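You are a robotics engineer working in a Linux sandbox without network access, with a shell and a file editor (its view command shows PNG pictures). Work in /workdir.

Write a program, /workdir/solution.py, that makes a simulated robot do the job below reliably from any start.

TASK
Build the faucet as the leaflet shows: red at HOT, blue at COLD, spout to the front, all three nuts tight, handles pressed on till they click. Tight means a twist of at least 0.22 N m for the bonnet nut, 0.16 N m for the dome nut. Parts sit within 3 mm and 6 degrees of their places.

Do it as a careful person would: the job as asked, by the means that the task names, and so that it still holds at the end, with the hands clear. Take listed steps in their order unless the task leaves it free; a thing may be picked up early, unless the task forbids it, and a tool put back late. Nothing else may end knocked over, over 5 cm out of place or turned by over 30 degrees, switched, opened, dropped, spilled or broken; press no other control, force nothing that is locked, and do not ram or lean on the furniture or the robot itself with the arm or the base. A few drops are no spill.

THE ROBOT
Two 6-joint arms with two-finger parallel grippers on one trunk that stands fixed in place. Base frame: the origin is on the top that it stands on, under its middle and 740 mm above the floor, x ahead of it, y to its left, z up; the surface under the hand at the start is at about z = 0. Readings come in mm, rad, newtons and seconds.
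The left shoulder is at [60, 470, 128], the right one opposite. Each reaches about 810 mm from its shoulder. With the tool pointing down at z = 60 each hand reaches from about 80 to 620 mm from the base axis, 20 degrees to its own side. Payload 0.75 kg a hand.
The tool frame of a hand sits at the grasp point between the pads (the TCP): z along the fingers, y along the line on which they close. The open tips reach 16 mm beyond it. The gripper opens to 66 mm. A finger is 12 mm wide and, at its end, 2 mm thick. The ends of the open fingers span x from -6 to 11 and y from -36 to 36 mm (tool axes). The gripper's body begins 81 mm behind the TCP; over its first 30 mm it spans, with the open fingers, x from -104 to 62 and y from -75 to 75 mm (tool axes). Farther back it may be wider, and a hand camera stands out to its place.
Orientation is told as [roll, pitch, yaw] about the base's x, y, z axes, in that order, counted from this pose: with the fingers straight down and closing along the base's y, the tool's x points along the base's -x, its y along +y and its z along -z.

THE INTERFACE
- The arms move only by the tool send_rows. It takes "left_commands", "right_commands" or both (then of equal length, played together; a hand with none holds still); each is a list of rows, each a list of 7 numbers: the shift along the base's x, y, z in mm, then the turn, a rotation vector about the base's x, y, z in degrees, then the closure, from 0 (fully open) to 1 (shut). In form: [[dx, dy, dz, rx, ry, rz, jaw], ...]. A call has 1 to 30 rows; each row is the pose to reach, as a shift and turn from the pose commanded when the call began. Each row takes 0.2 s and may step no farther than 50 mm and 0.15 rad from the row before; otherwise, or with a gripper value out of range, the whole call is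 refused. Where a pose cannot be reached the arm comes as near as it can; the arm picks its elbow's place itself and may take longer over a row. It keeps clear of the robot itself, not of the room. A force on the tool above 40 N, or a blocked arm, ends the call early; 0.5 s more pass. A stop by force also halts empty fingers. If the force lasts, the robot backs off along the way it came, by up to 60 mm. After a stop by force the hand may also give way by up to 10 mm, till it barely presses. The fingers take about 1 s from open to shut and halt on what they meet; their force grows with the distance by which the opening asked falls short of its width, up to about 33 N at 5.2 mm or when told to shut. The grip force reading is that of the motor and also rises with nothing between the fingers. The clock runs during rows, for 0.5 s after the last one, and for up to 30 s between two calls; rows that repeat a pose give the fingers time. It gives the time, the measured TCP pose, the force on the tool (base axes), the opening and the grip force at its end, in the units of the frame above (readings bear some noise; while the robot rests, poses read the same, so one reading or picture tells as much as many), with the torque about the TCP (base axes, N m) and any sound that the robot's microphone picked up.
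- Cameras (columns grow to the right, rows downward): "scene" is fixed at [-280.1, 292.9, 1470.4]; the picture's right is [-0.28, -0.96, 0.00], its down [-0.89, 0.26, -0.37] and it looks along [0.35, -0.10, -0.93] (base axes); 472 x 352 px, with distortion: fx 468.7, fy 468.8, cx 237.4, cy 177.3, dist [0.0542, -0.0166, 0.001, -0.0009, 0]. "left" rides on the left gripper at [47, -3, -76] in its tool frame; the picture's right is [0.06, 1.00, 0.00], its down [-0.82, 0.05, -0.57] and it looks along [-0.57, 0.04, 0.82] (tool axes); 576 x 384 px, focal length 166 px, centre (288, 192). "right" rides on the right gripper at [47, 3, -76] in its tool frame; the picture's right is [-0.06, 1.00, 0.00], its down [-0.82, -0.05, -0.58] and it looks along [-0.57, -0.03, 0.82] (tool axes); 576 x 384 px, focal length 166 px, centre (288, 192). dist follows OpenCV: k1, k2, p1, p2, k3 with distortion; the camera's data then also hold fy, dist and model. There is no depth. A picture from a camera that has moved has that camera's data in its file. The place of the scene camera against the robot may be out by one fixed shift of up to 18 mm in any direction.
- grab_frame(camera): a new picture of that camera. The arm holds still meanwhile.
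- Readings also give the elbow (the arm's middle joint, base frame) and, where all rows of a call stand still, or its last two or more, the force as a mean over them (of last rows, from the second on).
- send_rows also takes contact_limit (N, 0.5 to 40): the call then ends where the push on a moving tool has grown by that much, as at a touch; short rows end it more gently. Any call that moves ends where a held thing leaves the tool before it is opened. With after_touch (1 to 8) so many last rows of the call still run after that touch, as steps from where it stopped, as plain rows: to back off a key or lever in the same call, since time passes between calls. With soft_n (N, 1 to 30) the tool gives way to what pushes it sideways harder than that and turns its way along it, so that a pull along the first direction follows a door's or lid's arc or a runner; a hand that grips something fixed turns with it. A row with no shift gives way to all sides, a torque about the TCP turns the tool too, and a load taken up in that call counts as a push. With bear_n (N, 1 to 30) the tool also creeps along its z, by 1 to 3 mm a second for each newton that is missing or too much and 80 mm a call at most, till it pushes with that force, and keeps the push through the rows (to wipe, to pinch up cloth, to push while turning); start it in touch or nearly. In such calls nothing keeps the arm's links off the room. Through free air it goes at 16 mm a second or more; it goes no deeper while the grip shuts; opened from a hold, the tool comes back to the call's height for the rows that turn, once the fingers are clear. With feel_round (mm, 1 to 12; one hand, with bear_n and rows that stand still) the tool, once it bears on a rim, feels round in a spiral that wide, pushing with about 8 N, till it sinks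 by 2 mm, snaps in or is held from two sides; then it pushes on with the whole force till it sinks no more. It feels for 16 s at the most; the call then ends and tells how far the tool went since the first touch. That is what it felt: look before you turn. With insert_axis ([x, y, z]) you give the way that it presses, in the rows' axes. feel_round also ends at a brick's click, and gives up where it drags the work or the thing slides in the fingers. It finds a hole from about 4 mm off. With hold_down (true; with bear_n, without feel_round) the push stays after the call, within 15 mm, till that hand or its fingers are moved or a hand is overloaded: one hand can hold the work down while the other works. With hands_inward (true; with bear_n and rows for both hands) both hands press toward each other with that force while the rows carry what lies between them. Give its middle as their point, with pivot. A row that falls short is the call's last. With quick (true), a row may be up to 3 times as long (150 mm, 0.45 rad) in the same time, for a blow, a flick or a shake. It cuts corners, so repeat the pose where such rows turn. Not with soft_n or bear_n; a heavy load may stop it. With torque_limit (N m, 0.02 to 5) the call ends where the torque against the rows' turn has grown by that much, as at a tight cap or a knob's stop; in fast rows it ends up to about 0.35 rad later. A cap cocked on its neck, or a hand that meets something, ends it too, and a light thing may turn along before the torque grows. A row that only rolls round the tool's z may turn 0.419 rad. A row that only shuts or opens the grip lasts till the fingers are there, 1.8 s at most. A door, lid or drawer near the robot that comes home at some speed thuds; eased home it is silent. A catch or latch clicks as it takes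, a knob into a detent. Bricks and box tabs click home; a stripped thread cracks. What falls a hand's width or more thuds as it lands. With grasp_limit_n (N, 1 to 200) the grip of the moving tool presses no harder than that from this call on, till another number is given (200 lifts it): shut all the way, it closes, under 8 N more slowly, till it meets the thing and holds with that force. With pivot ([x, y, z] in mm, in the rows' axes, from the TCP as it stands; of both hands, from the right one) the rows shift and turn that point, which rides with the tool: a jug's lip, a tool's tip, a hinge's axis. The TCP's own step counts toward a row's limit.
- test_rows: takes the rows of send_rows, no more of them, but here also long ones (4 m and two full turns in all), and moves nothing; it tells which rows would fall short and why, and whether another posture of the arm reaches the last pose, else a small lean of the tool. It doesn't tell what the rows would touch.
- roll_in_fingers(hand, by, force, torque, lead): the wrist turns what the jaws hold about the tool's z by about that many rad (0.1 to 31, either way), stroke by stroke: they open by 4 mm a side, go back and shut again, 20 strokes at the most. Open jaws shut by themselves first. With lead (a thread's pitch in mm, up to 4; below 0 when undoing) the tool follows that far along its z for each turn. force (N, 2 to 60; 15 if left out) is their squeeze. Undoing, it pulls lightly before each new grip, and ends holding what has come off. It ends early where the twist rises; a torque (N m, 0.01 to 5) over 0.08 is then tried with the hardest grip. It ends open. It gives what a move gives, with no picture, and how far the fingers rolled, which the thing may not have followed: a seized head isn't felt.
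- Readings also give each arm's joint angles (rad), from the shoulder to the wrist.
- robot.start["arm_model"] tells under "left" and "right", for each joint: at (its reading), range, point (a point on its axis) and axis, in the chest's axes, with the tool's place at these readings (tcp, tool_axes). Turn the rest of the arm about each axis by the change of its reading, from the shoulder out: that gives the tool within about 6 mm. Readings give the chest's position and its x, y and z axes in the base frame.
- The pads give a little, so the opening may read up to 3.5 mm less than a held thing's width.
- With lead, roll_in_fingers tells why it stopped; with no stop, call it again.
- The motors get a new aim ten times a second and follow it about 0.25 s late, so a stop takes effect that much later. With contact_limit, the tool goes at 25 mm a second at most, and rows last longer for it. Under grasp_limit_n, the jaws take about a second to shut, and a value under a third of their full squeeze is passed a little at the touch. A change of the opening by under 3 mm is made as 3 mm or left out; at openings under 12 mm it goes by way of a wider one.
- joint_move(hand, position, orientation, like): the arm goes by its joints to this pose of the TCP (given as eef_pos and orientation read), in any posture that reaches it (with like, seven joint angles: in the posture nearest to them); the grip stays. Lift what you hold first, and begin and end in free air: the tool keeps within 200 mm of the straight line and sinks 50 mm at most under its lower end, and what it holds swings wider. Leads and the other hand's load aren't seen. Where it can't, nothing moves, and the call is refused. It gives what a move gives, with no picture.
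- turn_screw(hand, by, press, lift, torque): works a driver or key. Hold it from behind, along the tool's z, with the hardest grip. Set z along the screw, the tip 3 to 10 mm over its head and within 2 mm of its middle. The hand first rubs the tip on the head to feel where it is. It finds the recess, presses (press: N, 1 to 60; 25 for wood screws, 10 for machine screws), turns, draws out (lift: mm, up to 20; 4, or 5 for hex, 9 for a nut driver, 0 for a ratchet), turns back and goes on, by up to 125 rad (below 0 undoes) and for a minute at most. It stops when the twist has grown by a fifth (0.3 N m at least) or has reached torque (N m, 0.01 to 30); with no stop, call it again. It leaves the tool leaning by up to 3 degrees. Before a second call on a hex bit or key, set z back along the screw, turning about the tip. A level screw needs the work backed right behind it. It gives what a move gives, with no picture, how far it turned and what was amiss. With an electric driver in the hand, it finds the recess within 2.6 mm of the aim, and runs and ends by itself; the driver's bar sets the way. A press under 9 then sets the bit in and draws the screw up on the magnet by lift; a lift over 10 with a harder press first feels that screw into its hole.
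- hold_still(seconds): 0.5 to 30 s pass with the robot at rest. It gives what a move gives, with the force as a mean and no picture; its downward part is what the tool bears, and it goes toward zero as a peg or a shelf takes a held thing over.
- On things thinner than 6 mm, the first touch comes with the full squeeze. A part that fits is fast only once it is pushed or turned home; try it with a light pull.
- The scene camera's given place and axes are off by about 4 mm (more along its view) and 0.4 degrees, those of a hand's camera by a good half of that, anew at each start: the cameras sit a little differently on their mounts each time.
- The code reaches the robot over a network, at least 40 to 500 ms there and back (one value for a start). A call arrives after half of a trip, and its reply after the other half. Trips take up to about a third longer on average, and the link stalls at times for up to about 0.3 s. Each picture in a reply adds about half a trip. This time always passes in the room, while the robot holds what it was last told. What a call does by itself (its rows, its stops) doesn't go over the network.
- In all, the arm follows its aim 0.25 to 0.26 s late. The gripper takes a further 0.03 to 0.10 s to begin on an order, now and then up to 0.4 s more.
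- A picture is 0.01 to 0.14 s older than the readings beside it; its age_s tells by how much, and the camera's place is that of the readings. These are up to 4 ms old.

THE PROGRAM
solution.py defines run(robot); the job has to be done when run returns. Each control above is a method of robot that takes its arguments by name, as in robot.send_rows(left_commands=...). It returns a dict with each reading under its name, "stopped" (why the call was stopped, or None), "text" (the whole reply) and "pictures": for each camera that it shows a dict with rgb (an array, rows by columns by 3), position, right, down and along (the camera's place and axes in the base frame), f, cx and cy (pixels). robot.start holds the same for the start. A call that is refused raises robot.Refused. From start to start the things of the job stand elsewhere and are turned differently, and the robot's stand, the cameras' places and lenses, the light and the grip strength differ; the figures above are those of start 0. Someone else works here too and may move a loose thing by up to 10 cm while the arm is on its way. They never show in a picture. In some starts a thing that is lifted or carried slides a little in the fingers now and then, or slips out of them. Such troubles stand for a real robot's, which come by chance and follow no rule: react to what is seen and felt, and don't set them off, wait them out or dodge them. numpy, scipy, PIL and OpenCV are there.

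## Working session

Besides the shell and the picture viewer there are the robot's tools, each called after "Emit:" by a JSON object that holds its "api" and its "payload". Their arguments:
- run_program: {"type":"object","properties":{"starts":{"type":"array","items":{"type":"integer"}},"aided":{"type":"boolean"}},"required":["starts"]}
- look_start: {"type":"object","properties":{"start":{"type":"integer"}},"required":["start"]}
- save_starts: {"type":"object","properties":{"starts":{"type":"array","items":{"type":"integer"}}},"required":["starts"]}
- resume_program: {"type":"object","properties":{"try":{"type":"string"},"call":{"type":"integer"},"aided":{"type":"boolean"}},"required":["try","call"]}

Start 0 reads:
t: 0.0
left_eef_pos: [263.3, 404.7, 290.7]
left_orientation: [0.003, 0.007, -0.002]
left_contact_force: [0.3, -0.1, -0.3]
left_ft_torque: [0.04, 0.0, 0.01]
left_finger_gap: 65.9
left_gripper_force: 0.1
left_joint angles: [0.312, -0.452, 0.0, 1.799, -0.002, 1.803, 0.309]
left_elbow: [-12.9, 493.9, 424.1]
right_eef_pos: [395.7, -469.7, 203.5]
right_orientation: [-0.004, 0.014, 0.0]
right_contact_force: [0.3, 0.8, -0.8]
right_ft_torque: [-0.02, 0.0, 0.02]
right_finger_gap: 65.9
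right_gripper_force: 0.0
right_joint angles: [0.002, -0.066, 0.0, 1.73, -0.003, 1.491, 0.002]
right_elbow: [100.2, -469.9, 431.2]
chest position: [-0.0, 0.0, 128.1]
chest axes: [[1.0, 0.0, 0.0], [0.0, 1.0, 0.0], [0.0, 0.0, 1.0]]
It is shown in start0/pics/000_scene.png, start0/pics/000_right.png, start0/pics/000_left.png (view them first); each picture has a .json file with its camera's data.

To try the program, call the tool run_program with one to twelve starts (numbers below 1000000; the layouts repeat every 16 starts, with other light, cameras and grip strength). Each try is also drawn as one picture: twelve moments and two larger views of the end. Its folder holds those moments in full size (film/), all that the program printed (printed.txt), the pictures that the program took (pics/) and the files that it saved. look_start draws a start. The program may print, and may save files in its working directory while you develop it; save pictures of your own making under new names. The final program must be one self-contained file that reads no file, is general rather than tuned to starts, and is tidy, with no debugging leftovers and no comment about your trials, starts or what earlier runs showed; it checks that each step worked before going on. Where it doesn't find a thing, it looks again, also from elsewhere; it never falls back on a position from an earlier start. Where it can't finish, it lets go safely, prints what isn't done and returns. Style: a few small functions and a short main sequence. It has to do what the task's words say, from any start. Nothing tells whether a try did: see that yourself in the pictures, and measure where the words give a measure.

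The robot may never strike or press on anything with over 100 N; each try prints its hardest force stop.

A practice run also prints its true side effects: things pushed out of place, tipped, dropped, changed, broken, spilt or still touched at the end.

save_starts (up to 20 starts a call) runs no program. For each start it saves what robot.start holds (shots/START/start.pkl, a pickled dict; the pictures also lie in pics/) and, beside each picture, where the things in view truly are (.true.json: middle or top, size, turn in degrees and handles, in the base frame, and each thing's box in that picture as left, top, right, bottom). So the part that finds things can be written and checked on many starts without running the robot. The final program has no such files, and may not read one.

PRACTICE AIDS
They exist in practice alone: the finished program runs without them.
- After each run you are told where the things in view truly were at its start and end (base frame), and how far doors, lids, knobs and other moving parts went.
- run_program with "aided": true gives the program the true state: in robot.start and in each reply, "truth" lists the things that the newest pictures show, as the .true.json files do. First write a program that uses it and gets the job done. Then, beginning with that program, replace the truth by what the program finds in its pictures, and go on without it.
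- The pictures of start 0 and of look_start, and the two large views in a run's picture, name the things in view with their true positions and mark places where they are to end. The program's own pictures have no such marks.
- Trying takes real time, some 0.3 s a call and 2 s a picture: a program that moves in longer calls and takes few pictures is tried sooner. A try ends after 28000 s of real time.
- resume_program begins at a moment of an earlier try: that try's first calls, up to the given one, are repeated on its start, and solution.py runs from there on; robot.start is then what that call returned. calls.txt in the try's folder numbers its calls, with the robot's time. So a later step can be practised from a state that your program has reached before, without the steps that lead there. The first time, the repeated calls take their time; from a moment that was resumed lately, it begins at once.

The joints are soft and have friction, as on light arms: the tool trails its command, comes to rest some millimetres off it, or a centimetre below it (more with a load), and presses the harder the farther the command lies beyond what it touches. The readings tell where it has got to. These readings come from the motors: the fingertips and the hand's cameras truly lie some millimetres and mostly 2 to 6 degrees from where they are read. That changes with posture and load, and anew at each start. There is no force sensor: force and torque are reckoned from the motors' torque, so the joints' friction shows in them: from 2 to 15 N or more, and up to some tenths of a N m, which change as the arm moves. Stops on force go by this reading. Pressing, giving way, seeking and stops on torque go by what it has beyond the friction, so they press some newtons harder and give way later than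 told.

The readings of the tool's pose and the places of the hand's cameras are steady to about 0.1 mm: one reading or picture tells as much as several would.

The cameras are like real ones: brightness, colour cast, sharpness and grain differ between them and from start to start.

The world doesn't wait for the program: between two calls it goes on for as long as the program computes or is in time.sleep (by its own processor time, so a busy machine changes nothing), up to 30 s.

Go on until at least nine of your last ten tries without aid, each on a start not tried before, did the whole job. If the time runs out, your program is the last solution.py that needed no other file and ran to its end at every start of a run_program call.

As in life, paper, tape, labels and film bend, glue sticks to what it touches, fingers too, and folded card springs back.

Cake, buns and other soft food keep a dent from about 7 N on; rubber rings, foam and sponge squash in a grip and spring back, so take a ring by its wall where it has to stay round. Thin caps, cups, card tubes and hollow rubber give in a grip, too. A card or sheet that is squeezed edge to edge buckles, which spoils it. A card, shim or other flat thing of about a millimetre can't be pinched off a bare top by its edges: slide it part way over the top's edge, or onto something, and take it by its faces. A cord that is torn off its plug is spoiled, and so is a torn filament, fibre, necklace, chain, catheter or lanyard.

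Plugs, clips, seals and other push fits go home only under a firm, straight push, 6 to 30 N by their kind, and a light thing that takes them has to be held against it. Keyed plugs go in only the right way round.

```bash
cd /workdir && ls -laR . | head -60 && nproc && free -g && python3 -V && python3 -c "import cv2, scipy, numpy; print(cv2.__version__, scipy.__version__, numpy.__version__)"; for f in start0/pics/*.json; do echo $f; cat $f; echo; done
```

```text
.:
total 16
drwxr-xr-x  4 agent agent 4096 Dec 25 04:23 .
drwxr-xr-x 22 root  root  4096 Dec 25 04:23 ..
drwxr-xr-x  2 agent agent 4096 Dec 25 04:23 pics
drwxr-xr-x  3 agent agent 4096 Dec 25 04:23 start0

./pics:
total 8
drwxr-xr-x 2 agent agent 4096 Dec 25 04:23 .
drwxr-xr-x 4 agent agent 4096 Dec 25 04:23 ..

./start0:
total 12
drwxr-xr-x 3 agent agent 4096 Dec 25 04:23 .
drwxr-xr-x 4 agent agent 4096 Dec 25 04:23 ..
drwxr-xr-x 2 agent agent 4096 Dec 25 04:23 pics

./start0/pics:
total 860
drwxr-xr-x 2 agent agent   4096 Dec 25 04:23 .
drwxr-xr-x 3 agent agent   4096 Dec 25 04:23 ..
-rw-r--r-- 1 agent agent    194 Jan  1  1970 000_left.json
-rw-r--r-- 1 agent agent 270706 Jan  1  1970 000_left.png
-rw-r--r-- 1 agent agent    196 Jan  1  1970 000_right.json
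-rw-r--r-- 1 agent agent 317680 Jan  1  1970 000_right.png
-rw-r--r-- 1 agent agent    272 Jan  1  1970 000_scene.json
-rw-r--r-- 1 agent agent 263202 Jan  1  1970 000_scene.png
2
               total        used        free      shared  buff/cache   available
Mem:               3           0           3           0           0           3
Swap:              0           0           0
Python 3.13.15
4.12.0 1.16.1 2.3.5
start0/pics/000_left.json
{"position": [216.8, 402.0, 368.2], "right": [-0.0578, 0.9983, 0.0044], "down": [0.8211, 0.0451, 0.569], "along": [0.5678, 0.0365, -0.8224], "f": 165.8, "cx": 288.0, "cy": 192.0, "age_s": 0.096}
start0/pics/000_right.json
{"position": [349.5, -465.7, 278.8], "right": [0.0611, 0.9982, -0.0043], "down": [0.8243, -0.048, 0.5642], "along": [0.5629, -0.038, -0.8257], "f": 165.8, "cx": 288.0, "cy": 192.0, "age_s": 0.081}
start0/pics/000_scene.json
{"position": [-280.1, 292.9, 1470.4], "right": [-0.2825, -0.9593, 0.0], "down": [-0.893, 0.263, -0.3651], "along": [0.3503, -0.1032, -0.931], "f": 468.7, "cx": 237.4, "cy": 177.3, "fy": 468.8, "dist": [0.0542, -0.0166, 0.001, -0.0009, 0], "model": "radial", "age_s": 0.07}
```

View /workdir/start0/pics/000_scene.png

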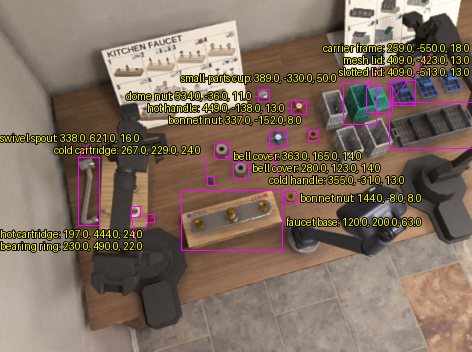

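View /workdir/start0/pics/000_right.png

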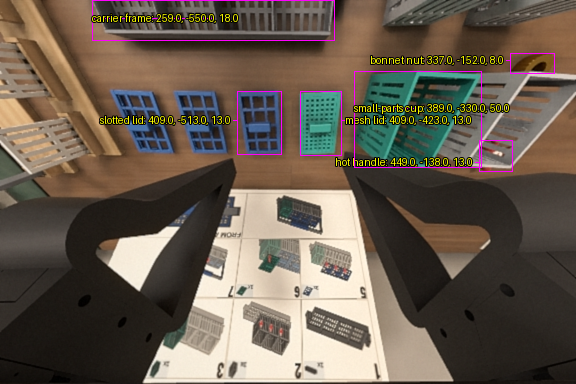

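View /workdir/start0/pics/000_left.png

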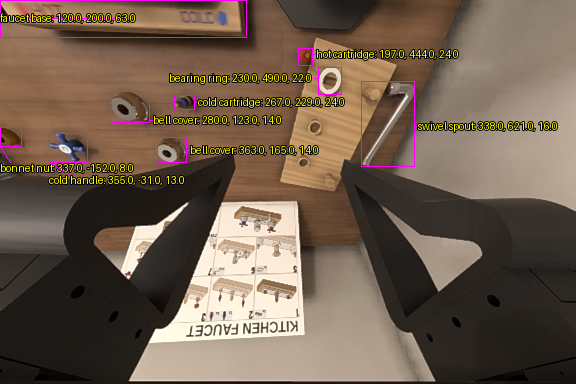

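Emit:
{"api": "save_starts", "payload": {"starts": [0,1,2,3,4,5,6,7,8,9,10,11,12,13,14,15]}}

```text
shots/0: start.pkl, pics/000_scene.true.json, pics/000_right.true.json, pics/000_left.true.json
shots/1: start.pkl, pics/000_scene.true.json, pics/000_right.true.json, pics/000_left.true.json
shots/2: start.pkl, pics/000_scene.true.json, pics/000_right.true.json, pics/000_left.true.json
shots/3: start.pkl, pics/000_scene.true.json, pics/000_right.true.json, pics/000_left.true.json
shots/4: start.pkl, pics/000_scene.true.json, pics/000_right.true.json, pics/000_left.true.json
shots/5: start.pkl, pics/000_scene.true.json, pics/000_right.true.json, pics/000_left.true.json
shots/6: start.pkl, pics/000_scene.true.json, pics/000_right.true.json, pics/000_left.true.json
shots/7: start.pkl, pics/000_scene.true.json, pics/000_right.true.json, pics/000_left.true.json
shots/8: start.pkl, pics/000_scene.true.json, pics/000_right.true.json, pics/000_left.true.json
shots/9: start.pkl, pics/000_scene.true.json, pics/000_right.true.json, pics/000_left.true.json
shots/10: start.pkl, pics/000_scene.true.json, pics/000_right.true.json, pics/000_left.true.json
shots/11: start.pkl, pics/000_scene.true.json, pics/000_right.true.json, pics/000_left.true.json
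shots/12: start.pkl, pics/000_scene.true.json, pics/000_right.true.json, pics/000_left.true.json
shots/13: start.pkl, pics/000_scene.true.json, pics/000_right.true.json, pics/000_left.true.json
shots/14: start.pkl, pics/000_scene.true.json, pics/000_right.true.json, pics/000_left.true.json
shots/15: start.pkl, pics/000_scene.true.json, pics/000_right.true.json, pics/000_left.true.json
```

Emit:
{"api": "look_start", "payload": {"start": 1}}

```text
t: 0.0
left_eef_pos: [266.6, 368.8, 332.7]
left_orientation: [0.007, 0.011, 0.0]
left_contact_force: [0.1, 0.0, 1.2]
left_ft_torque: [0.0, -0.02, 0.02]
left_finger_gap: 66.0
left_gripper_force: 0.1
left_joint angles: [0.457, -0.358, 0.0, 1.58, -0.002, 1.934, 0.456]
left_elbow: [16.0, 491.9, 429.8]
right_eef_pos: [289.1, -1.6, 229.8]
right_orientation: [-0.016, 0.007, 0.004]
right_contact_force: [0.0, 0.2, 0.2]
right_ft_torque: [-0.01, 0.01, 0.01]
right_finger_gap: 66.0
right_gripper_force: 0.0
right_joint angles: [1.115, 0.813, 0.0, 0.278, 0.002, 2.068, 1.112]
right_elbow: [173.9, -237.0, 291.2]
chest position: [0.0, -0.1, 128.0]
chest axes: [[1.0, 0.0, 0.0], [0.0, 1.0, 0.0], [0.0, 0.0, 1.0]]
pictures: runs/002_start1/pics/000_scene.png, runs/002_start1/pics/000_right.png, runs/002_start1/pics/000_left.png
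```

```bash
cd /workdir && ls -R shots/0 runs; for f in shots/0/pics/*.true.json; do echo $f; cat $f; echo; done; python3 -c "
import pickle
s=pickle.load(open('shots/0/start.pkl','rb'))
for k,v in s.items():
    if k=='pictures':
        for c,p in v.items(): print(c,{a:(b if a!='rgb' else b.shape) for a,b in p.items()})
    else: print(k,repr(v))
"
```

```text
runs:
002_start1

runs/002_start1:
pics

runs/002_start1/pics:
000_left.json
000_left.png
000_right.json
000_right.png
000_scene.json
000_scene.png

shots/0:
pics
start.pkl

shots/0/pics:
000_left.json
000_left.png
000_left.true.json
000_right.json
000_right.png
000_right.true.json
000_scene.json
000_scene.png
000_scene.true.json
shots/0/pics/000_left.true.json
{"time_s": 0.0, "things": [{"name": "faucet base", "centre": [120.0, 200.0, 63.0], "size": [300.0, 110.0, 126.0], "yaw": 90.0, "tilt": 0, "foot_top_z": [0.0, 126.0], "box": [0, 0, 246, 37]}, {"name": "hot cartridge", "centre": [197.0, 444.0, 24.0], "size": [22.0, 22.0, 48.0], "yaw": 103.0, "tilt": 0, "foot_top_z": [0.0, 49.0], "box": [298, 48, 312, 65]}, {"name": "bell cover", "centre": [280.0, 123.0, 14.0], "size": [51.0, 51.0, 28.0], "yaw": 150.0, "tilt": 0, "foot_top_z": [0.0, 28.0], "box": [111, 91, 149, 122]}, {"name": "cold cartridge", "centre": [267.0, 229.0, 24.0], "size": [22.0, 22.0, 48.0], "yaw": -117.0, "tilt": 0, "foot_top_z": [0.0, 49.0], "box": [174, 95, 194, 109]}, {"name": "bell cover", "centre": [363.0, 165.0, 14.0], "size": [51.0, 51.0, 28.0], "yaw": -69.0, "tilt": 0, "foot_top_z": [0.0, 28.0], "box": [157, 137, 186, 162]}, {"name": "bearing ring", "centre": [230.0, 490.0, 22.0], "size": [39.0, 39.0, 4.0], "yaw": -102.0, "tilt": 0, "foot_top_z": [20.0, 24.0], "box": [318, 67, 341, 94]}, {"name": "swivel spout", "centre": [338.0, 621.0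, 16.0], "size": [39.0, 221.0, 91.0], "yaw": -175.0, "tilt": 90, "foot_top_z": [-9.0, 40.0], "box": [361, 81, 414, 166]}, {"name": "bonnet nut", "centre": [144.0, -8.0, 8.0], "size": [34.0, 34.0, 16.0], "yaw": -96.0, "tilt": 0, "foot_top_z": [0.0, 16.0]}, {"name": "hot handle", "centre": [449.0, -138.0, 13.0], "size": [60.0, 60.0, 26.0], "yaw": -71.0, "tilt": 0, "foot_top_z": [0.0, 26.0]}, {"name": "bonnet nut", "centre": [337.0, -152.0, 8.0], "size": [34.0, 34.0, 16.0], "yaw": -121.0, "tilt": 0, "foot_top_z": [0.0, 16.0], "box": [0, 127, 21, 146]}, {"name": "cold handle", "centre": [355.0, -31.0, 13.0], "size": [60.0, 60.0, 26.0], "yaw": -9.0, "tilt": 0, "foot_top_z": [0.0, 26.0], "box": [49, 133, 87, 162]}, {"name": "dome nut", "centre": [534.0, -36.0, 11.0], "size": [39.0, 39.0, 22.0], "yaw": -76.0, "tilt": 0, "foot_top_z": [0.0, 22.0]}, {"name": "slotted lid", "centre": [409.0, -513.0, 13.0], "size": [58.0, 90.0, 26.0], "yaw": -88.0, "tilt": 0, "foot_top_z": [0.0, 26.0]}, {"name": "mesh lid", "centre": [409.0, -423.0, 13.0], "size": [58.0, 90.0, 26.0], "yaw": -87.0, "tilt": 0, "foot_top_z": [0.0, 26.0]}, {"name": "small-parts cup", "centre": [389.0, -330.0, 50.0], "size": [58.0, 90.0, 100.0], "yaw": -92.0, "tilt": 0, "foot_top_z": [0.0, 100.0]}, {"name": "carrier frame", "centre": [259.0, -550.0, 18.0], "size": [296.0, 97.0, 36.0], "yaw": -90.0, "tilt": 0, "foot_top_z": [0.0, 36.0]}]}
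shots/0/pics/000_right.true.json
{"time_s": 0.0, "things": [{"name": "faucet base", "centre": [120.0, 200.0, 63.0], "size": [300.0, 110.0, 126.0], "yaw": 90.0, "tilt": 0, "foot_top_z": [0.0, 126.0]}, {"name": "hot cartridge", "centre": [197.0, 444.0, 24.0], "size": [22.0, 22.0, 48.0], "yaw": 103.0, "tilt": 0, "foot_top_z": [0.0, 49.0]}, {"name": "bell cover", "centre": [280.0, 123.0, 14.0], "size": [51.0, 51.0, 28.0], "yaw": 150.0, "tilt": 0, "foot_top_z": [0.0, 28.0]}, {"name": "cold cartridge", "centre": [267.0, 229.0, 24.0], "size": [22.0, 22.0, 48.0], "yaw": -117.0, "tilt": 0, "foot_top_z": [0.0, 49.0]}, {"name": "bell cover", "centre": [363.0, 165.0, 14.0], "size": [51.0, 51.0, 28.0], "yaw": -69.0, "tilt": 0, "foot_top_z": [0.0, 28.0]}, {"name": "bearing ring", "centre": [230.0, 490.0, 22.0], "size": [39.0, 39.0, 4.0], "yaw": -102.0, "tilt": 0, "foot_top_z": [20.0, 24.0]}, {"name": "swivel spout", "centre": [338.0, 621.0, 16.0], "size": [39.0, 221.0, 91.0], "yaw": -175.0, "tilt": 90, "foot_top_z": [-9.0, 40.0]}, {"name": "bonnet nut", "centre": [144.0, -8.0, 8.0], "size": [34.0, 34.0, 16.0], "yaw": -96.0, "tilt": 0, "foot_top_z": [0.0, 16.0]}, {"name": "hot handle", "centre": [449.0, -138.0, 13.0], "size": [60.0, 60.0, 26.0], "yaw": -71.0, "tilt": 0, "foot_top_z": [0.0, 26.0], "box": [479, 140, 512, 171]}, {"name": "bonnet nut", "centre": [337.0, -152.0, 8.0], "size": [34.0, 34.0, 16.0], "yaw": -121.0, "tilt": 0, "foot_top_z": [0.0, 16.0], "box": [510, 53, 554, 73]}, {"name": "cold handle", "centre": [355.0, -31.0, 13.0], "size": [60.0, 60.0, 26.0], "yaw": -9.0, "tilt": 0, "foot_top_z": [0.0, 26.0]}, {"name": "dome nut", "centre": [534.0, -36.0, 11.0], "size": [39.0, 39.0, 22.0], "yaw": -76.0, "tilt": 0, "foot_top_z": [0.0, 22.0]}, {"name": "slotted lid", "centre":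 [409.0, -513.0, 13.0], "size": [58.0, 90.0, 26.0], "yaw": -88.0, "tilt": 0, "foot_top_z": [0.0, 26.0], "box": [237, 91, 281, 154]}, {"name": "mesh lid", "centre": [409.0, -423.0, 13.0], "size": [58.0, 90.0, 26.0], "yaw": -87.0, "tilt": 0, "foot_top_z": [0.0, 26.0], "box": [300, 91, 341, 155]}, {"name": "small-parts cup", "centre": [389.0, -330.0, 50.0], "size": [58.0, 90.0, 100.0], "yaw": -92.0, "tilt": 0, "foot_top_z": [0.0, 100.0], "box": [354, 71, 481, 167]}, {"name": "carrier frame", "centre": [259.0, -550.0, 18.0], "size": [296.0, 97.0, 36.0], "yaw": -90.0, "tilt": 0, "foot_top_z": [0.0, 36.0], "box": [92, 0, 334, 40]}]}
shots/0/pics/000_scene.true.json
{"time_s": 0.0, "things": [{"name": "faucet base", "centre": [120.0, 200.0, 63.0], "size": [300.0, 110.0, 126.0], "yaw": 90.0, "tilt": 0, "foot_top_z": [0.0, 126.0], "box": [181, 190, 282, 250]}, {"name": "hot cartridge", "centre": [197.0, 444.0, 24.0], "size": [22.0, 22.0, 48.0], "yaw": 103.0, "tilt": 0, "foot_top_z": [0.0, 49.0], "box": [147, 214, 154, 222]}, {"name": "bell cover", "centre": [280.0, 123.0, 14.0], "size": [51.0, 51.0, 28.0], "yaw": 150.0, "tilt": 0, "foot_top_z": [0.0, 28.0], "box": [233, 162, 248, 178]}, {"name": "cold cartridge", "centre": [267.0, 229.0, 24.0], "size": [22.0, 22.0, 48.0], "yaw": -117.0, "tilt": 0, "foot_top_z": [0.0, 49.0], "box": [207, 176, 214, 185]}, {"name": "bell cover", "centre": [363.0, 165.0, 14.0], "size": [51.0, 51.0, 28.0], "yaw": -69.0, "tilt": 0, "foot_top_z": [0.0, 28.0], "box": [214, 143, 229, 159]}, {"name": "bearing ring", "centre": [230.0, 490.0, 22.0], "size": [39.0, 39.0, 4.0], "yaw": -102.0, "tilt": 0, "foot_top_z": [20.0, 24.0], "box": [131, 206, 140, 217]}, {"name": "swivel spout", "centre": [338.0, 621.0, 16.0], "size": [39.0, 221.0, 91.0], "yaw": -175.0,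 "tilt": 90, "foot_top_z": [-9.0, 40.0], "box": [78, 157, 99, 225]}, {"name": "bonnet nut", "centre": [144.0, -8.0, 8.0], "size": [34.0, 34.0, 16.0], "yaw": -96.0, "tilt": 0, "foot_top_z": [0.0, 16.0], "box": [285, 191, 296, 202]}, {"name": "hot handle", "centre": [449.0, -138.0, 13.0], "size": [60.0, 60.0, 26.0], "yaw": -71.0, "tilt": 0, "foot_top_z": [0.0, 26.0], "box": [291, 100, 306, 114]}, {"name": "bonnet nut", "centre": [337.0, -152.0, 8.0], "size": [34.0, 34.0, 16.0], "yaw": -121.0, "tilt": 0, "foot_top_z": [0.0, 16.0], "box": [308, 130, 318, 140]}, {"name": "cold handle", "centre": [355.0, -31.0, 13.0], "size": [60.0, 60.0, 26.0], "yaw": -9.0, "tilt": 0, "foot_top_z": [0.0, 26.0], "box": [269, 130, 287, 146]}, {"name": "dome nut", "centre": [534.0, -36.0, 11.0], "size": [39.0, 39.0, 22.0], "yaw": -76.0, "tilt": 0, "foot_top_z": [0.0, 22.0], "box": [258, 89, 269, 101]}, {"name": "slotted lid", "centre": [409.0, -513.0, 13.0], "size": [58.0, 90.0, 26.0], "yaw": -88.0, "tilt": 0, "foot_top_z": [0.0, 26.0], "box": [390, 80, 415, 105]}, {"name": "mesh lid", "centre": [409.0, -423.0, 13.0], "size": [58.0, 90.0, 26.0], "yaw": -87.0, "tilt": 0, "foot_top_z": [0.0, 26.0], "box": [366, 86, 392, 112]}, {"name": "small-parts cup", "centre": [389.0, -330.0, 50.0], "size": [58.0, 90.0, 100.0], "yaw": -92.0, "tilt": 0, "foot_top_z": [0.0, 100.0], "box": [343, 83, 376, 124]}, {"name": "carrier frame", "centre": [259.0, -550.0, 18.0], "size": [296.0, 97.0, 36.0], "yaw": -90.0, "tilt": 0, "foot_top_z": [0.0, 36.0], "box": [389, 102, 472, 148]}]}
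stopped None
text 't: 0.0\nleft_eef_pos: [263.3, 404.7, 290.7]\nleft_orientation: [0.003, 0.007, -0.002]\nleft_contact_force: [0.3, -0.1, -0.3]\nleft_ft_torque: [0.04, 0.0, 0.01]\nleft_finger_gap: 65.9\nleft_gripper_force: 0.1\nleft_joint angles: [0.312, -0.452, 0.0, 1.799, -0.002, 1.803, 0.309]\nleft_elbow: [-12.9, 493.9, 424.1]\nright_eef_pos: [395.7, -469.7, 203.5]\nright_orientation: [-0.004, 0.014, 0.0]\nright_contact_force: [0.3, 0.8, -0.8]\nright_ft_torque: [-0.02, 0.0, 0.02]\nright_finger_gap: 65.9\nright_gripper_force: 0.0\nright_joint angles: [0.002, -0.066, 0.0, 1.73, -0.003, 1.491, 0.002]\nright_elbow: [100.2, -469.9, 431.2]\nchest position: [-0.0, 0.0, 128.1]\nchest axes: [[1.0, 0.0, 0.0], [0.0, 1.0, 0.0], [0.0, 0.0, 1.0]]'
t 0.0
left_eef_pos [263.3, 404.7, 290.7]
left_orientation [0.003, 0.007, -0.002]
left_contact_force [0.3, -0.1, -0.3]
left_ft_torque [0.04, 0.0, 0.01]
left_finger_gap 65.9
left_gripper_force 0.1
left_joint angles [0.312, -0.452, 0.0, 1.799, -0.002, 1.803, 0.309]
left_elbow [-12.9, 493.9, 424.1]
right_eef_pos [395.7, -469.7, 203.5]
right_orientation [-0.004, 0.014, 0.0]
right_contact_force [0.3, 0.8, -0.8]
right_ft_torque [-0.02, 0.0, 0.02]
right_finger_gap 65.9
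right_gripper_force 0.0
right_joint angles [0.002, -0.066, 0.0, 1.73, -0.003, 1.491, 0.002]
right_elbow [100.2, -469.9, 431.2]
chest position [-0.0, 0.0, 128.1]
chest axes [[1.0, 0.0, 0.0], [0.0, 1.0, 0.0], [0.0, 0.0, 1.0]]
scene {'position': array([-280.1,  292.9, 1470.4]), 'right': array([-0.2825, -0.9593,  0.    ]), 'down': array([-0.893 ,  0.263 , -0.3651]), 'along': array([ 0.3503, -0.1032, -0.931 ]), 'f': 468.7, 'cx': 237.4, 'cy': 177.3, 'fy': 468.8, 'dist': array([ 0.0542, -0.0166,  0.001 , -0.0009,  0.    ]), 'model': 'radial', 'age_s': 0.07, 'rgb': (352, 472, 3)}
right {'position': array([ 349.5, -465.7,  278.8]), 'right': array([ 0.0611,  0.9982, -0.0043]), 'down': array([ 0.8243, -0.048 ,  0.5642]), 'along': array([ 0.5629, -0.038 , -0.8257]), 'f': 165.8, 'cx': 288.0, 'cy': 192.0, 'age_s': 0.081, 'rgb': (384, 576, 3)}
left {'position': array([216.8, 402. , 368.2]), 'right': array([-0.0578,  0.9983,  0.0044]), 'down': array([0.8211, 0.0451, 0.569 ]), 'along': array([ 0.5678,  0.0365, -0.8224]), 'f': 165.8, 'cx': 288.0, 'cy': 192.0, 'age_s': 0.096, 'rgb': (384, 576, 3)}
arm_model {'left': {'at': [0.31224, -0.45117, 0.0, 1.79874, -0.00157, 1.80327, 0.30945], 'range': [[-3.05433, 3.05433], [-1.81514, 1.22173], [0.0, 0.0], [0.03491, 3.10669], [-3.05433, 3.05433], [-1.8326, 2.19911], [-3.05433, 3.05433]], 'point': [[60.0, 470.0, -48.0], [60.0, 470.0, 0.0], [60.0, 470.0, 0.0], [-13.5, 493.7, 296.0], [172.1, 433.8, 340.3], [264.9, 403.9, 362.4], [264.0, 404.3, 257.7]], 'axis': [[0.0, 0.0, -1.0], [0.3072, 0.9517, 0.0], [0.0, 0.0, 0.0], [0.3072, 0.9517, 0.0], [-0.928, 0.2995, -0.2215], [0.3068, 0.9518, 0.0016], [0.0082, -0.0043, 1.0]], 'slides': [False, False, False, False, False, False, False], 'tcp': [263.3, 404.7, 162.7], 'tool_axes': [[-1.0, 0.0016, 0.0075], [0.0017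, 1.0, 0.0043], [-0.0074, 0.0043, -1.0]]}, 'right': {'at': [0.00209, -0.06562, 0.0, 1.73049, -0.00279, 1.49103, 0.00227], 'range': [[-3.05433, 3.05433], [-1.81514, 1.22173], [0.0, 0.0], [0.03491, 3.10669], [-3.05433, 3.05433], [-1.8326, 2.19911], [-3.05433, 3.05433]], 'point': [[60.0, -470.0, -48.0], [60.0, -470.0, 0.0], [60.0, -470.0, 0.0], [99.7, -469.9, 303.3], [298.8, -469.5, 284.5], [398.4, -469.3, 275.1], [396.9, -469.6, 170.4]], 'axis': [[0.0, 0.0, 1.0], [-0.0021, 1.0, 0.0], [0.0, 0.0, 0.0], [-0.0021, 1.0, 0.0], [0.9956, 0.0021, -0.0938], [-0.0024, 1.0, -0.0027], [-0.0142, -0.0028, -0.9999]], 'slides': [False, False, False, False, False, False, False], 'tcp': [395.6, -469.8, 75.4], 'tool_axes': [[-0.9999, 0.0007, 0.0134], [0.0007, 1.0, -0.0028], [-0.0134, -0.0028, -0.9999]]}}
```

View /workdir/runs/002_start1/pics/000_scene.png

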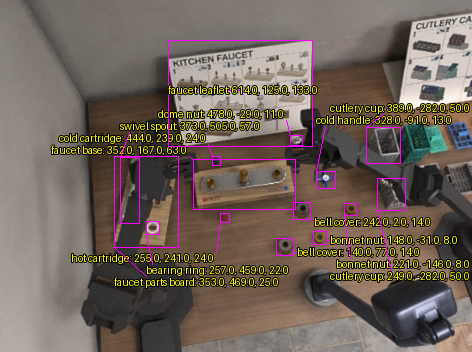

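```bash
cd /workdir && mkdir -p v && cat > tools.py <<'EOF'
import pickle, json, glob, numpy as np, cv2
def load(s): return pickle.load(open(f'/workdir/shots/{s}/start.pkl','rb'))
def truth(s):
    out=[]
    for c in ('scene','left','right'):
        for t in json.load(open(f'/workdir/shots/{s}/pics/000_{c}.true.json'))['things']:
            if not any(o['name']==t['name'] and o['centre']==t['centre'] for o in out): out.append(t)
    return out
def save(name,rgb): cv2.imwrite(f'/workdir/v/{name}.png',np.ascontiguousarray(rgb[...,::-1]))
def sheet(ims,cols,scale=1):
    ims=[cv2.resize(i,None,fx=scale,fy=scale,interpolation=cv2.INTER_CUBIC) if scale!=1 else i for i in ims]
    h=max(i.shape[0] for i in ims); w=max(i.shape[1] for i in ims)
    rows=(len(ims)+cols-1)//cols
    o=np.zeros((rows*h,cols*w,3),np.uint8)
    for k,i in enumerate(ims):
        o[k//cols*h:k//cols*h+i.shape[0],k%cols*w:k%cols*w+i.shape[1]]=i
    return o
EOF
python3 -c "
from tools import *
save('scenes',sheet([load(s)['pictures']['scene']['rgb'] for s in range(16)],4))
for s in range(16):
    d=load(s)
    print('---',s,d['left_eef_pos'],d['right_eef_pos'],d['pictures']['scene']['position'], d['arm_model']['left']['point'][1])
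    for t in sorted(truth(s),key=lambda t:t['name']):
        if any(w in t['name'] for w in ('faucet','cartr','bell','ring','spout','nut','handle')): print('   ',t['name'],t['centre'],t['yaw'],t['tilt'],t['foot_top_z'] if t['name'] in('swivel spout',) else '', t['size'] if s==1 else '', {k:v for k,v in t.items() if k not in ('name','centre','yaw','tilt','foot_top_z','size','box')} or '')
"
```

```text
--- 0 [263.3, 404.7, 290.7] [395.7, -469.7, 203.5] [-280.1  292.9 1470.4] [60.0, 470.0, 0.0]
    bearing ring [230.0, 490.0, 22.0] -102.0 0   
    bell cover [280.0, 123.0, 14.0] 150.0 0   
    bell cover [363.0, 165.0, 14.0] -69.0 0   
    bonnet nut [144.0, -8.0, 8.0] -96.0 0   
    bonnet nut [337.0, -152.0, 8.0] -121.0 0   
    cold cartridge [267.0, 229.0, 24.0] -117.0 0   
    cold handle [355.0, -31.0, 13.0] -9.0 0   
    dome nut [534.0, -36.0, 11.0] -76.0 0   
    faucet base [120.0, 200.0, 63.0] 90.0 0   
    hot cartridge [197.0, 444.0, 24.0] 103.0 0   
    hot handle [449.0, -138.0, 13.0] -71.0 0   
    swivel spout [338.0, 621.0, 16.0] -175.0 90 [-9.0, 40.0]  
--- 1 [266.6, 368.8, 332.7] [289.1, -1.6, 229.8] [-160.6  280.5 1400.1] [60.0, 470.0, 0.0]
    bearing ring [257.0, 459.0, 22.0] -105.0 0  [39.0, 39.0, 4.0] 
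    bell cover [242.0, 2.0, 14.0] 92.0 0  [51.0, 51.0, 28.0] 
    bell cover [140.0, 77.0, 14.0] 10.0 0  [51.0, 51.0, 28.0] 
    bonnet nut [148.0, -31.0, 8.0] -44.0 0  [34.0, 34.0, 16.0] 
    bonnet nut [221.0, -146.0, 8.0] -113.0 0  [34.0, 34.0, 16.0] 
    cold cartridge [444.0, 239.0, 24.0] -21.0 0  [22.0, 22.0, 48.0] 
    cold handle [328.0, -91.0, 13.0] -2.0 0  [60.0, 60.0, 26.0] 
    dome nut [478.0, -29.0, 11.0] -105.0 0  [39.0, 39.0, 22.0] 
    faucet base [352.0, 167.0, 63.0] -91.0 0  [300.0, 110.0, 126.0] 
    faucet leaflet [614.0, 125.0, 133.0] -90.0 0  [420.0, 193.0, 265.0] 
    faucet parts board [353.0, 469.0, 25.0] -105.0 0  [150.0, 280.0, 50.0] 
    hot cartridge [255.0, 241.0, 24.0] 83.0 0  [22.0, 22.0, 48.0] 
    hot handle [483.0, -163.0, 13.0] -54.0 0  [60.0, 60.0, 26.0] 
    swivel spout [373.0, 505.0, 57.0] -105.0 0 [12.0, 103.0] [39.0, 221.0, 91.0] 
--- 2 [333.4, 368.9, 326.7] [395.8, -470.7, 203.8] [ -19.9 -205.5 1080.5] [60.0, 470.0, 0.0]
    bearing ring [253.0, 403.0, 22.0] -96.0 0   
    bell cover [270.0, 87.0, 14.0] 142.0 0   
    bell cover [171.0, 122.0, 14.0] 149.0 0   
    bonnet nut [338.0, -38.0, 8.0] 94.0 0   
    bonnet nut [136.0, -145.0, 8.0] 35.0 0   
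    cold cartridge [481.0, 107.0, 24.0] 55.0 0   
    cold handle [428.0, -22.0, 13.0] -55.0 0   
    dome nut [543.0, -69.0, 11.0] -81.0 0   
    faucet base [113.0, 257.0, 63.0] 5.0 0   
    hot cartridge [204.0, 410.0, 36.0] 32.0 0   
    hot handle [451.0, -159.0, 13.0] -70.0 0   
    swivel spout [339.0, 366.0, 39.0] 8.0 17 [-38.0, 116.0]  
--- 3 [349.9, 479.1, 315.0] [395.7, -469.3, 203.5] [  33.8 -198.  1082. ] [60.0, 470.0, 0.0]
    bearing ring [220.0, 398.0, 22.0] -87.0 0   
    bell cover [112.0, 180.0, 14.0] -173.0 0   
    bell cover [233.0, 123.0, 14.0] -102.0 0   
    bonnet nut [166.0, -25.0, 8.0] -116.0 0   
    bonnet nut [250.0, -73.0, 8.0] -26.0 0   
    cold cartridge [491.0, 315.0, 24.0] 25.0 0   
    cold handle [340.0, -73.0, 13.0] -40.0 0   
    dome nut [482.0, -73.0, 11.0] -102.0 0   
    faucet base [367.0, 163.0, 63.0] -92.0 0   
    hot cartridge [129.0, 269.0, 24.0] -40.0 0   
    hot handle [423.0, -172.0, 13.0] 147.0 0   
    swivel spout [315.0, 478.0, 57.0] -87.0 0 [12.0, 103.0]  
--- 4 [337.1, 403.5, 301.9] [395.4, -469.7, 203.2] [ -38.9  -74.2 1097.6] [60.0, 470.0, 0.0]
    bearing ring [273.0, 372.0, 22.0] -75.0 0   
    bell cover [457.0, 190.0, 14.0] -5.0 0   
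    bell cover [190.0, 13.0, 14.0] -44.0 0   
    bonnet nut [319.0, -42.0, 8.0] -94.0 0   
    bonnet nut [196.0, -77.0, 8.0] -60.0 0   
    cold cartridge [338.0, 313.0, 9.0] -109.0 104   
    cold handle [455.0, -56.0, 13.0] -111.0 0   
    dome nut [488.0, -141.0, 11.0] -117.0 0   
    faucet base [330.0, 147.0, 63.0] -96.0 0   
    hot cartridge [170.0, 150.0, 24.0] -38.0 0   
    hot handle [294.0, -157.0, 13.0] -76.0 0   
    swivel spout [350.0, 470.0, 57.0] -75.0 0 [12.0, 103.0]  
--- 5 [331.1, 401.9, 324.8] [395.1, -469.8, 203.4] [ -87.2 -759.5 1153. ] [60.0, 470.0, 0.0]
    bearing ring [261.0, 405.0, 22.0] -80.0 0   
    bell cover [173.0, 156.0, 14.0] 169.0 0   
    bell cover [244.0, 30.0, 14.0] 87.0 0   
    bonnet nut [159.0, -28.0, 8.0] 38.0 0   
    bonnet nut [257.0, -77.0, 8.0] -70.0 0   
    cold cartridge [244.0, 155.0, 24.0] 130.0 0   
    cold handle [338.0, -92.0, 13.0] -37.0 0   
    dome nut [539.0, -80.0, 11.0] -83.0 0   
    faucet base [356.0, 152.0, 63.0] -91.0 0   
    hot cartridge [184.0, 266.0, 24.0] 94.0 0   
    hot handle [444.0, -181.0, 13.0] -80.0 0   
    swivel spout [346.0, 495.0, 57.0] -80.0 0 [12.0, 103.0]  
--- 6 [324.3, 450.5, 286.9] [395.3, -470.8, 203.2] [  39.3  -57.1 1126.9] [60.0, 470.0, 0.0]
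    bearing ring [255.0, 443.0, 22.0] -99.0 0   
    bell cover [210.0, 148.0, 14.0] -140.0 0   
    bell cover [113.0, 46.0, 14.0] -121.0 0   
    bonnet nut [233.0, 47.0, 8.0] -86.0 0   
    bonnet nut [199.0, -175.0, 8.0] -66.0 0   
    cold cartridge [176.0, 330.0, 24.0] 126.0 0   
    cold handle [311.0, -94.0, 13.0] 176.0 0   
    dome nut [522.0, -94.0, 11.0] -127.0 0   
    faucet base [396.0, 167.0, 63.0] 75.0 0   
    hot cartridge [461.0, 406.0, 36.0] -142.0 0   
    hot handle [469.0, -187.0, 13.0] -48.0 0   
    swivel spout [364.0, 502.0, 57.0] -99.0 0 [12.0, 103.0]  
--- 7 [325.2, 365.7, 279.1] [395.5, -470.7, 203.6] [ -89.6  -63.1 1095.9] [60.0, 470.0, 0.0]
    bearing ring [226.0, 366.0, 22.0] -91.0 0   
    bell cover [463.0, 8.0, 14.0] -2.0 0   
    bell cover [220.0, 45.0, 14.0] -107.0 0   
    bonnet nut [151.0, -8.0, 8.0] -99.0 0   
    bonnet nut [160.0, -86.0, 8.0] 32.0 0   
    cold cartridge [420.0, 353.0, 36.0] -153.0 0   
    cold handle [433.0, -144.0, 13.0] 0.0 0   
    dome nut [514.0, -186.0, 11.0] -94.0 0   
    faucet base [340.0, 119.0, 63.0] 96.0 0   
    hot cartridge [343.0, 510.0, 24.0] 21.0 0   
    hot handle [349.0, -213.0, 13.0] -104.0 0   
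    swivel spout [327.0, 439.0, 57.0] -91.0 0 [12.0, 103.0]  
--- 8 [346.5, 358.6, 322.4] [395.3, -469.2, 203.3] [  18.6 -133.3 1091.7] [60.0, 470.0, 0.0]
    bearing ring [239.0, 439.0, 22.0] -96.0 0   
    bell cover [219.0, 49.0, 14.0] 135.0 0   
    bell cover [635.0, -152.0, 14.0] -39.0 0   
    bonnet nut [295.0, -39.0, 8.0] -116.0 0   
    bonnet nut [171.0, -144.0, 8.0] -84.0 0   
    cold cartridge [476.0, 222.0, 24.0] 76.0 0   
    cold handle [381.0, -69.0, 13.0] -39.0 0   
    dome nut [471.0, -94.0, 11.0] -81.0 0   
    faucet base [373.0, 169.0, 63.0] -91.0 0   
    hot cartridge [472.0, 110.0, 24.0] -72.0 0   
    hot handle [330.0, -170.0, 13.0] -96.0 0   
    swivel spout [345.0, 504.0, 57.0] -96.0 0 [12.0, 103.0]  
--- 9 [285.4, 417.9, 326.6] [395.5, -469.5, 203.5] [  42.2  124.8 1093.3] [60.0, 470.0, 0.0]
    bearing ring [247.0, 386.0, 22.0] -88.0 0   
    bell cover [248.0, 126.0, 14.0] 74.0 0   
    bell cover [138.0, 87.0, 14.0] 77.0 0   
    bonnet nut [285.0, 39.0, 8.0] -173.0 0   
    bonnet nut [224.0, -112.0, 8.0] 22.0 0   
    cold cartridge [306.0, 300.0, 9.0] -53.0 104   
    cold handle [335.0, -90.0, 13.0] -12.0 0   
    dome nut [588.0, -73.0, 11.0] -105.0 0   
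    faucet base [396.0, 156.0, 63.0] -90.0 0   
    hot cartridge [170.0, 259.0, 24.0] -16.0 0   
    hot handle [418.0, -160.0, 13.0] -84.0 0   
    swivel spout [344.0, 464.0, 57.0] -88.0 0 [12.0, 103.0]  
--- 10 [317.6, 488.9, 281.0] [395.4, -469.1, 203.1] [ -59.5 -200.1 1067.6] [60.0, 470.0, 0.0]
    bearing ring [266.0, 423.0, 22.0] -86.0 0   
    bell cover [283.0, -84.0, 14.0] -75.0 0   
    bell cover [582.0, -118.0, 14.0] -102.0 0   
    bonnet nut [194.0, -73.0, 8.0] 103.0 0   
    bonnet nut [128.0, -70.0, 8.0] -82.0 0   
    cold cartridge [499.0, 59.0, 24.0] -115.0 0   
    cold handle [385.0, -64.0, 13.0] -30.0 0   
    dome nut [465.0, -107.0, 11.0] -92.0 0   
    faucet base [219.0, 152.0, 63.0] 175.0 0   
    hot cartridge [419.0, 295.0, 24.0] -171.0 0   
    hot handle [300.0, -187.0, 13.0] -93.0 0   
    swivel spout [360.0, 504.0, 57.0] -86.0 0 [12.0, 103.0]  
--- 11 [349.4, 430.6, 306.9] [395.8, -470.2, 203.6] [-251.1   21.7 1423.4] [60.0, 470.0, 0.0]
    bearing ring [243.0, 449.0, 22.0] -98.0 0   
    bell cover [254.0, 55.0, 14.0] 88.0 0   
    bell cover [145.0, 239.0, 14.0] 90.0 0   
    bonnet nut [138.0, 42.0, 8.0] -115.0 0   
    bonnet nut [185.0, -90.0, 8.0] -77.0 0   
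    cold cartridge [216.0, 297.0, 24.0] -44.0 0   
    cold handle [393.0, -21.0, 13.0] -26.0 0   
    dome nut [477.0, -101.0, 11.0] -82.0 0   
    faucet base [382.0, 212.0, 63.0] -91.0 0   
    hot cartridge [470.0, 190.0, 24.0] -101.0 0   
    hot handle [351.0, -130.0, 13.0] -79.0 0   
    swivel spout [352.0, 510.0, 57.0] -98.0 0 [12.0, 103.0]  
--- 12 [319.3, 481.7, 277.0] [395.1, -470.2, 203.3] [ -42.  -469.2  940.9] [60.0, 470.0, 0.0]
    bearing ring [234.0, 408.0, 22.0] -97.0 0   
    bell cover [479.0, 3.0, 14.0] -60.0 0   
    bell cover [184.0, 61.0, 14.0] -105.0 0   
    bonnet nut [174.0, -103.0, 8.0] 0.0 0   
    bonnet nut [295.0, -152.0, 8.0] -116.0 0   
    cold cartridge [205.0, 190.0, 24.0] 106.0 0   
    cold handle [318.0, -56.0, 13.0] 138.0 0   
    dome nut [525.0, -111.0, 11.0] -91.0 0   
    faucet base [355.0, 169.0, 63.0] -91.0 0   
    hot cartridge [263.0, 300.0, 24.0] 140.0 0   
    hot handle [375.0, -192.0, 13.0] -74.0 0   
    swivel spout [341.0, 470.0, 57.0] -97.0 0 [12.0, 103.0]  
--- 13 [286.1, 381.9, 335.9] [395.7, -469.4, 203.7] [ -96.2 -115.4 1105.8] [60.0, 470.0, 0.0]
    bearing ring [246.0, 406.0, 22.0] -93.0 0   
    bell cover [121.0, 3.0, 14.0] -2.0 0   
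    bell cover [479.0, -5.0, 14.0] 93.0 0   
    bonnet nut [191.0, -5.0, 8.0] -84.0 0   
    bonnet nut [85.0, -102.0, 8.0] -97.0 0   
    cold cartridge [185.0, 165.0, 24.0] 99.0 0   
    cold handle [338.0, -70.0, 13.0] -41.0 0   
    dome nut [473.0, -148.0, 11.0] -102.0 0   
    faucet base [367.0, 176.0, 63.0] -91.0 0   
    hot cartridge [266.0, 157.0, 24.0] -101.0 0   
    hot handle [376.0, -173.0, 13.0] -66.0 0   
    swivel spout [349.0, 476.0, 57.0] -93.0 0 [12.0, 103.0]  
--- 14 [279.2, 311.2, 337.2] [395.5, -469.8, 203.5] [  14.4   36.4 1104.1] [60.0, 470.0, 0.0]
    bearing ring [236.0, 405.0, 22.0] -86.0 0   
    bell cover [503.0, -188.0, 14.0] 121.0 0   
    bell cover [406.0, 53.0, 14.0] -23.0 0   
    bonnet nut [233.0, -94.0, 8.0] -68.0 0   
    bonnet nut [220.0, -206.0, 8.0] 40.0 0   
    cold cartridge [491.0, 420.0, 16.0] -82.0 70   
    cold handle [362.0, -61.0, 13.0] -9.0 0   
    dome nut [501.0, -77.0, 11.0] -88.0 0   
    faucet base [274.0, 179.0, 63.0] 97.0 0   
    hot cartridge [403.0, 135.0, 24.0] 82.0 0   
    hot handle [360.0, -178.0, 13.0] -74.0 0   
    swivel spout [330.0, 486.0, 57.0] -86.0 0 [12.0, 103.0]  
--- 15 [321.2, 466.5, 293.7] [395.1, -470.6, 203.6] [-145.2  -70.  1487.8] [60.0, 470.0, 0.0]
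    bearing ring [254.0, 390.0, 22.0] -90.0 0   
    bell cover [431.0, 147.0, 14.0] -153.0 0   
    bell cover [79.0, -88.0, 14.0] -142.0 0   
    bonnet nut [237.0, -48.0, 8.0] 165.0 0   
    bonnet nut [243.0, -196.0, 8.0] -97.0 0   
    cold cartridge [210.0, 485.0, 36.0] -12.0 0   
    cold handle [370.0, -66.0, 13.0] -45.0 0   
    dome nut [550.0, -135.0, 11.0] -61.0 0   
    faucet base [222.0, 56.0, 63.0] -179.0 0   
    hot cartridge [348.0, 210.0, 24.0] 17.0 0   
    hot handle [458.0, -185.0, 13.0] -75.0 0   
    swivel spout [326.0, 580.0, 16.0] -161.0 90 [-9.0, 40.0]  
```

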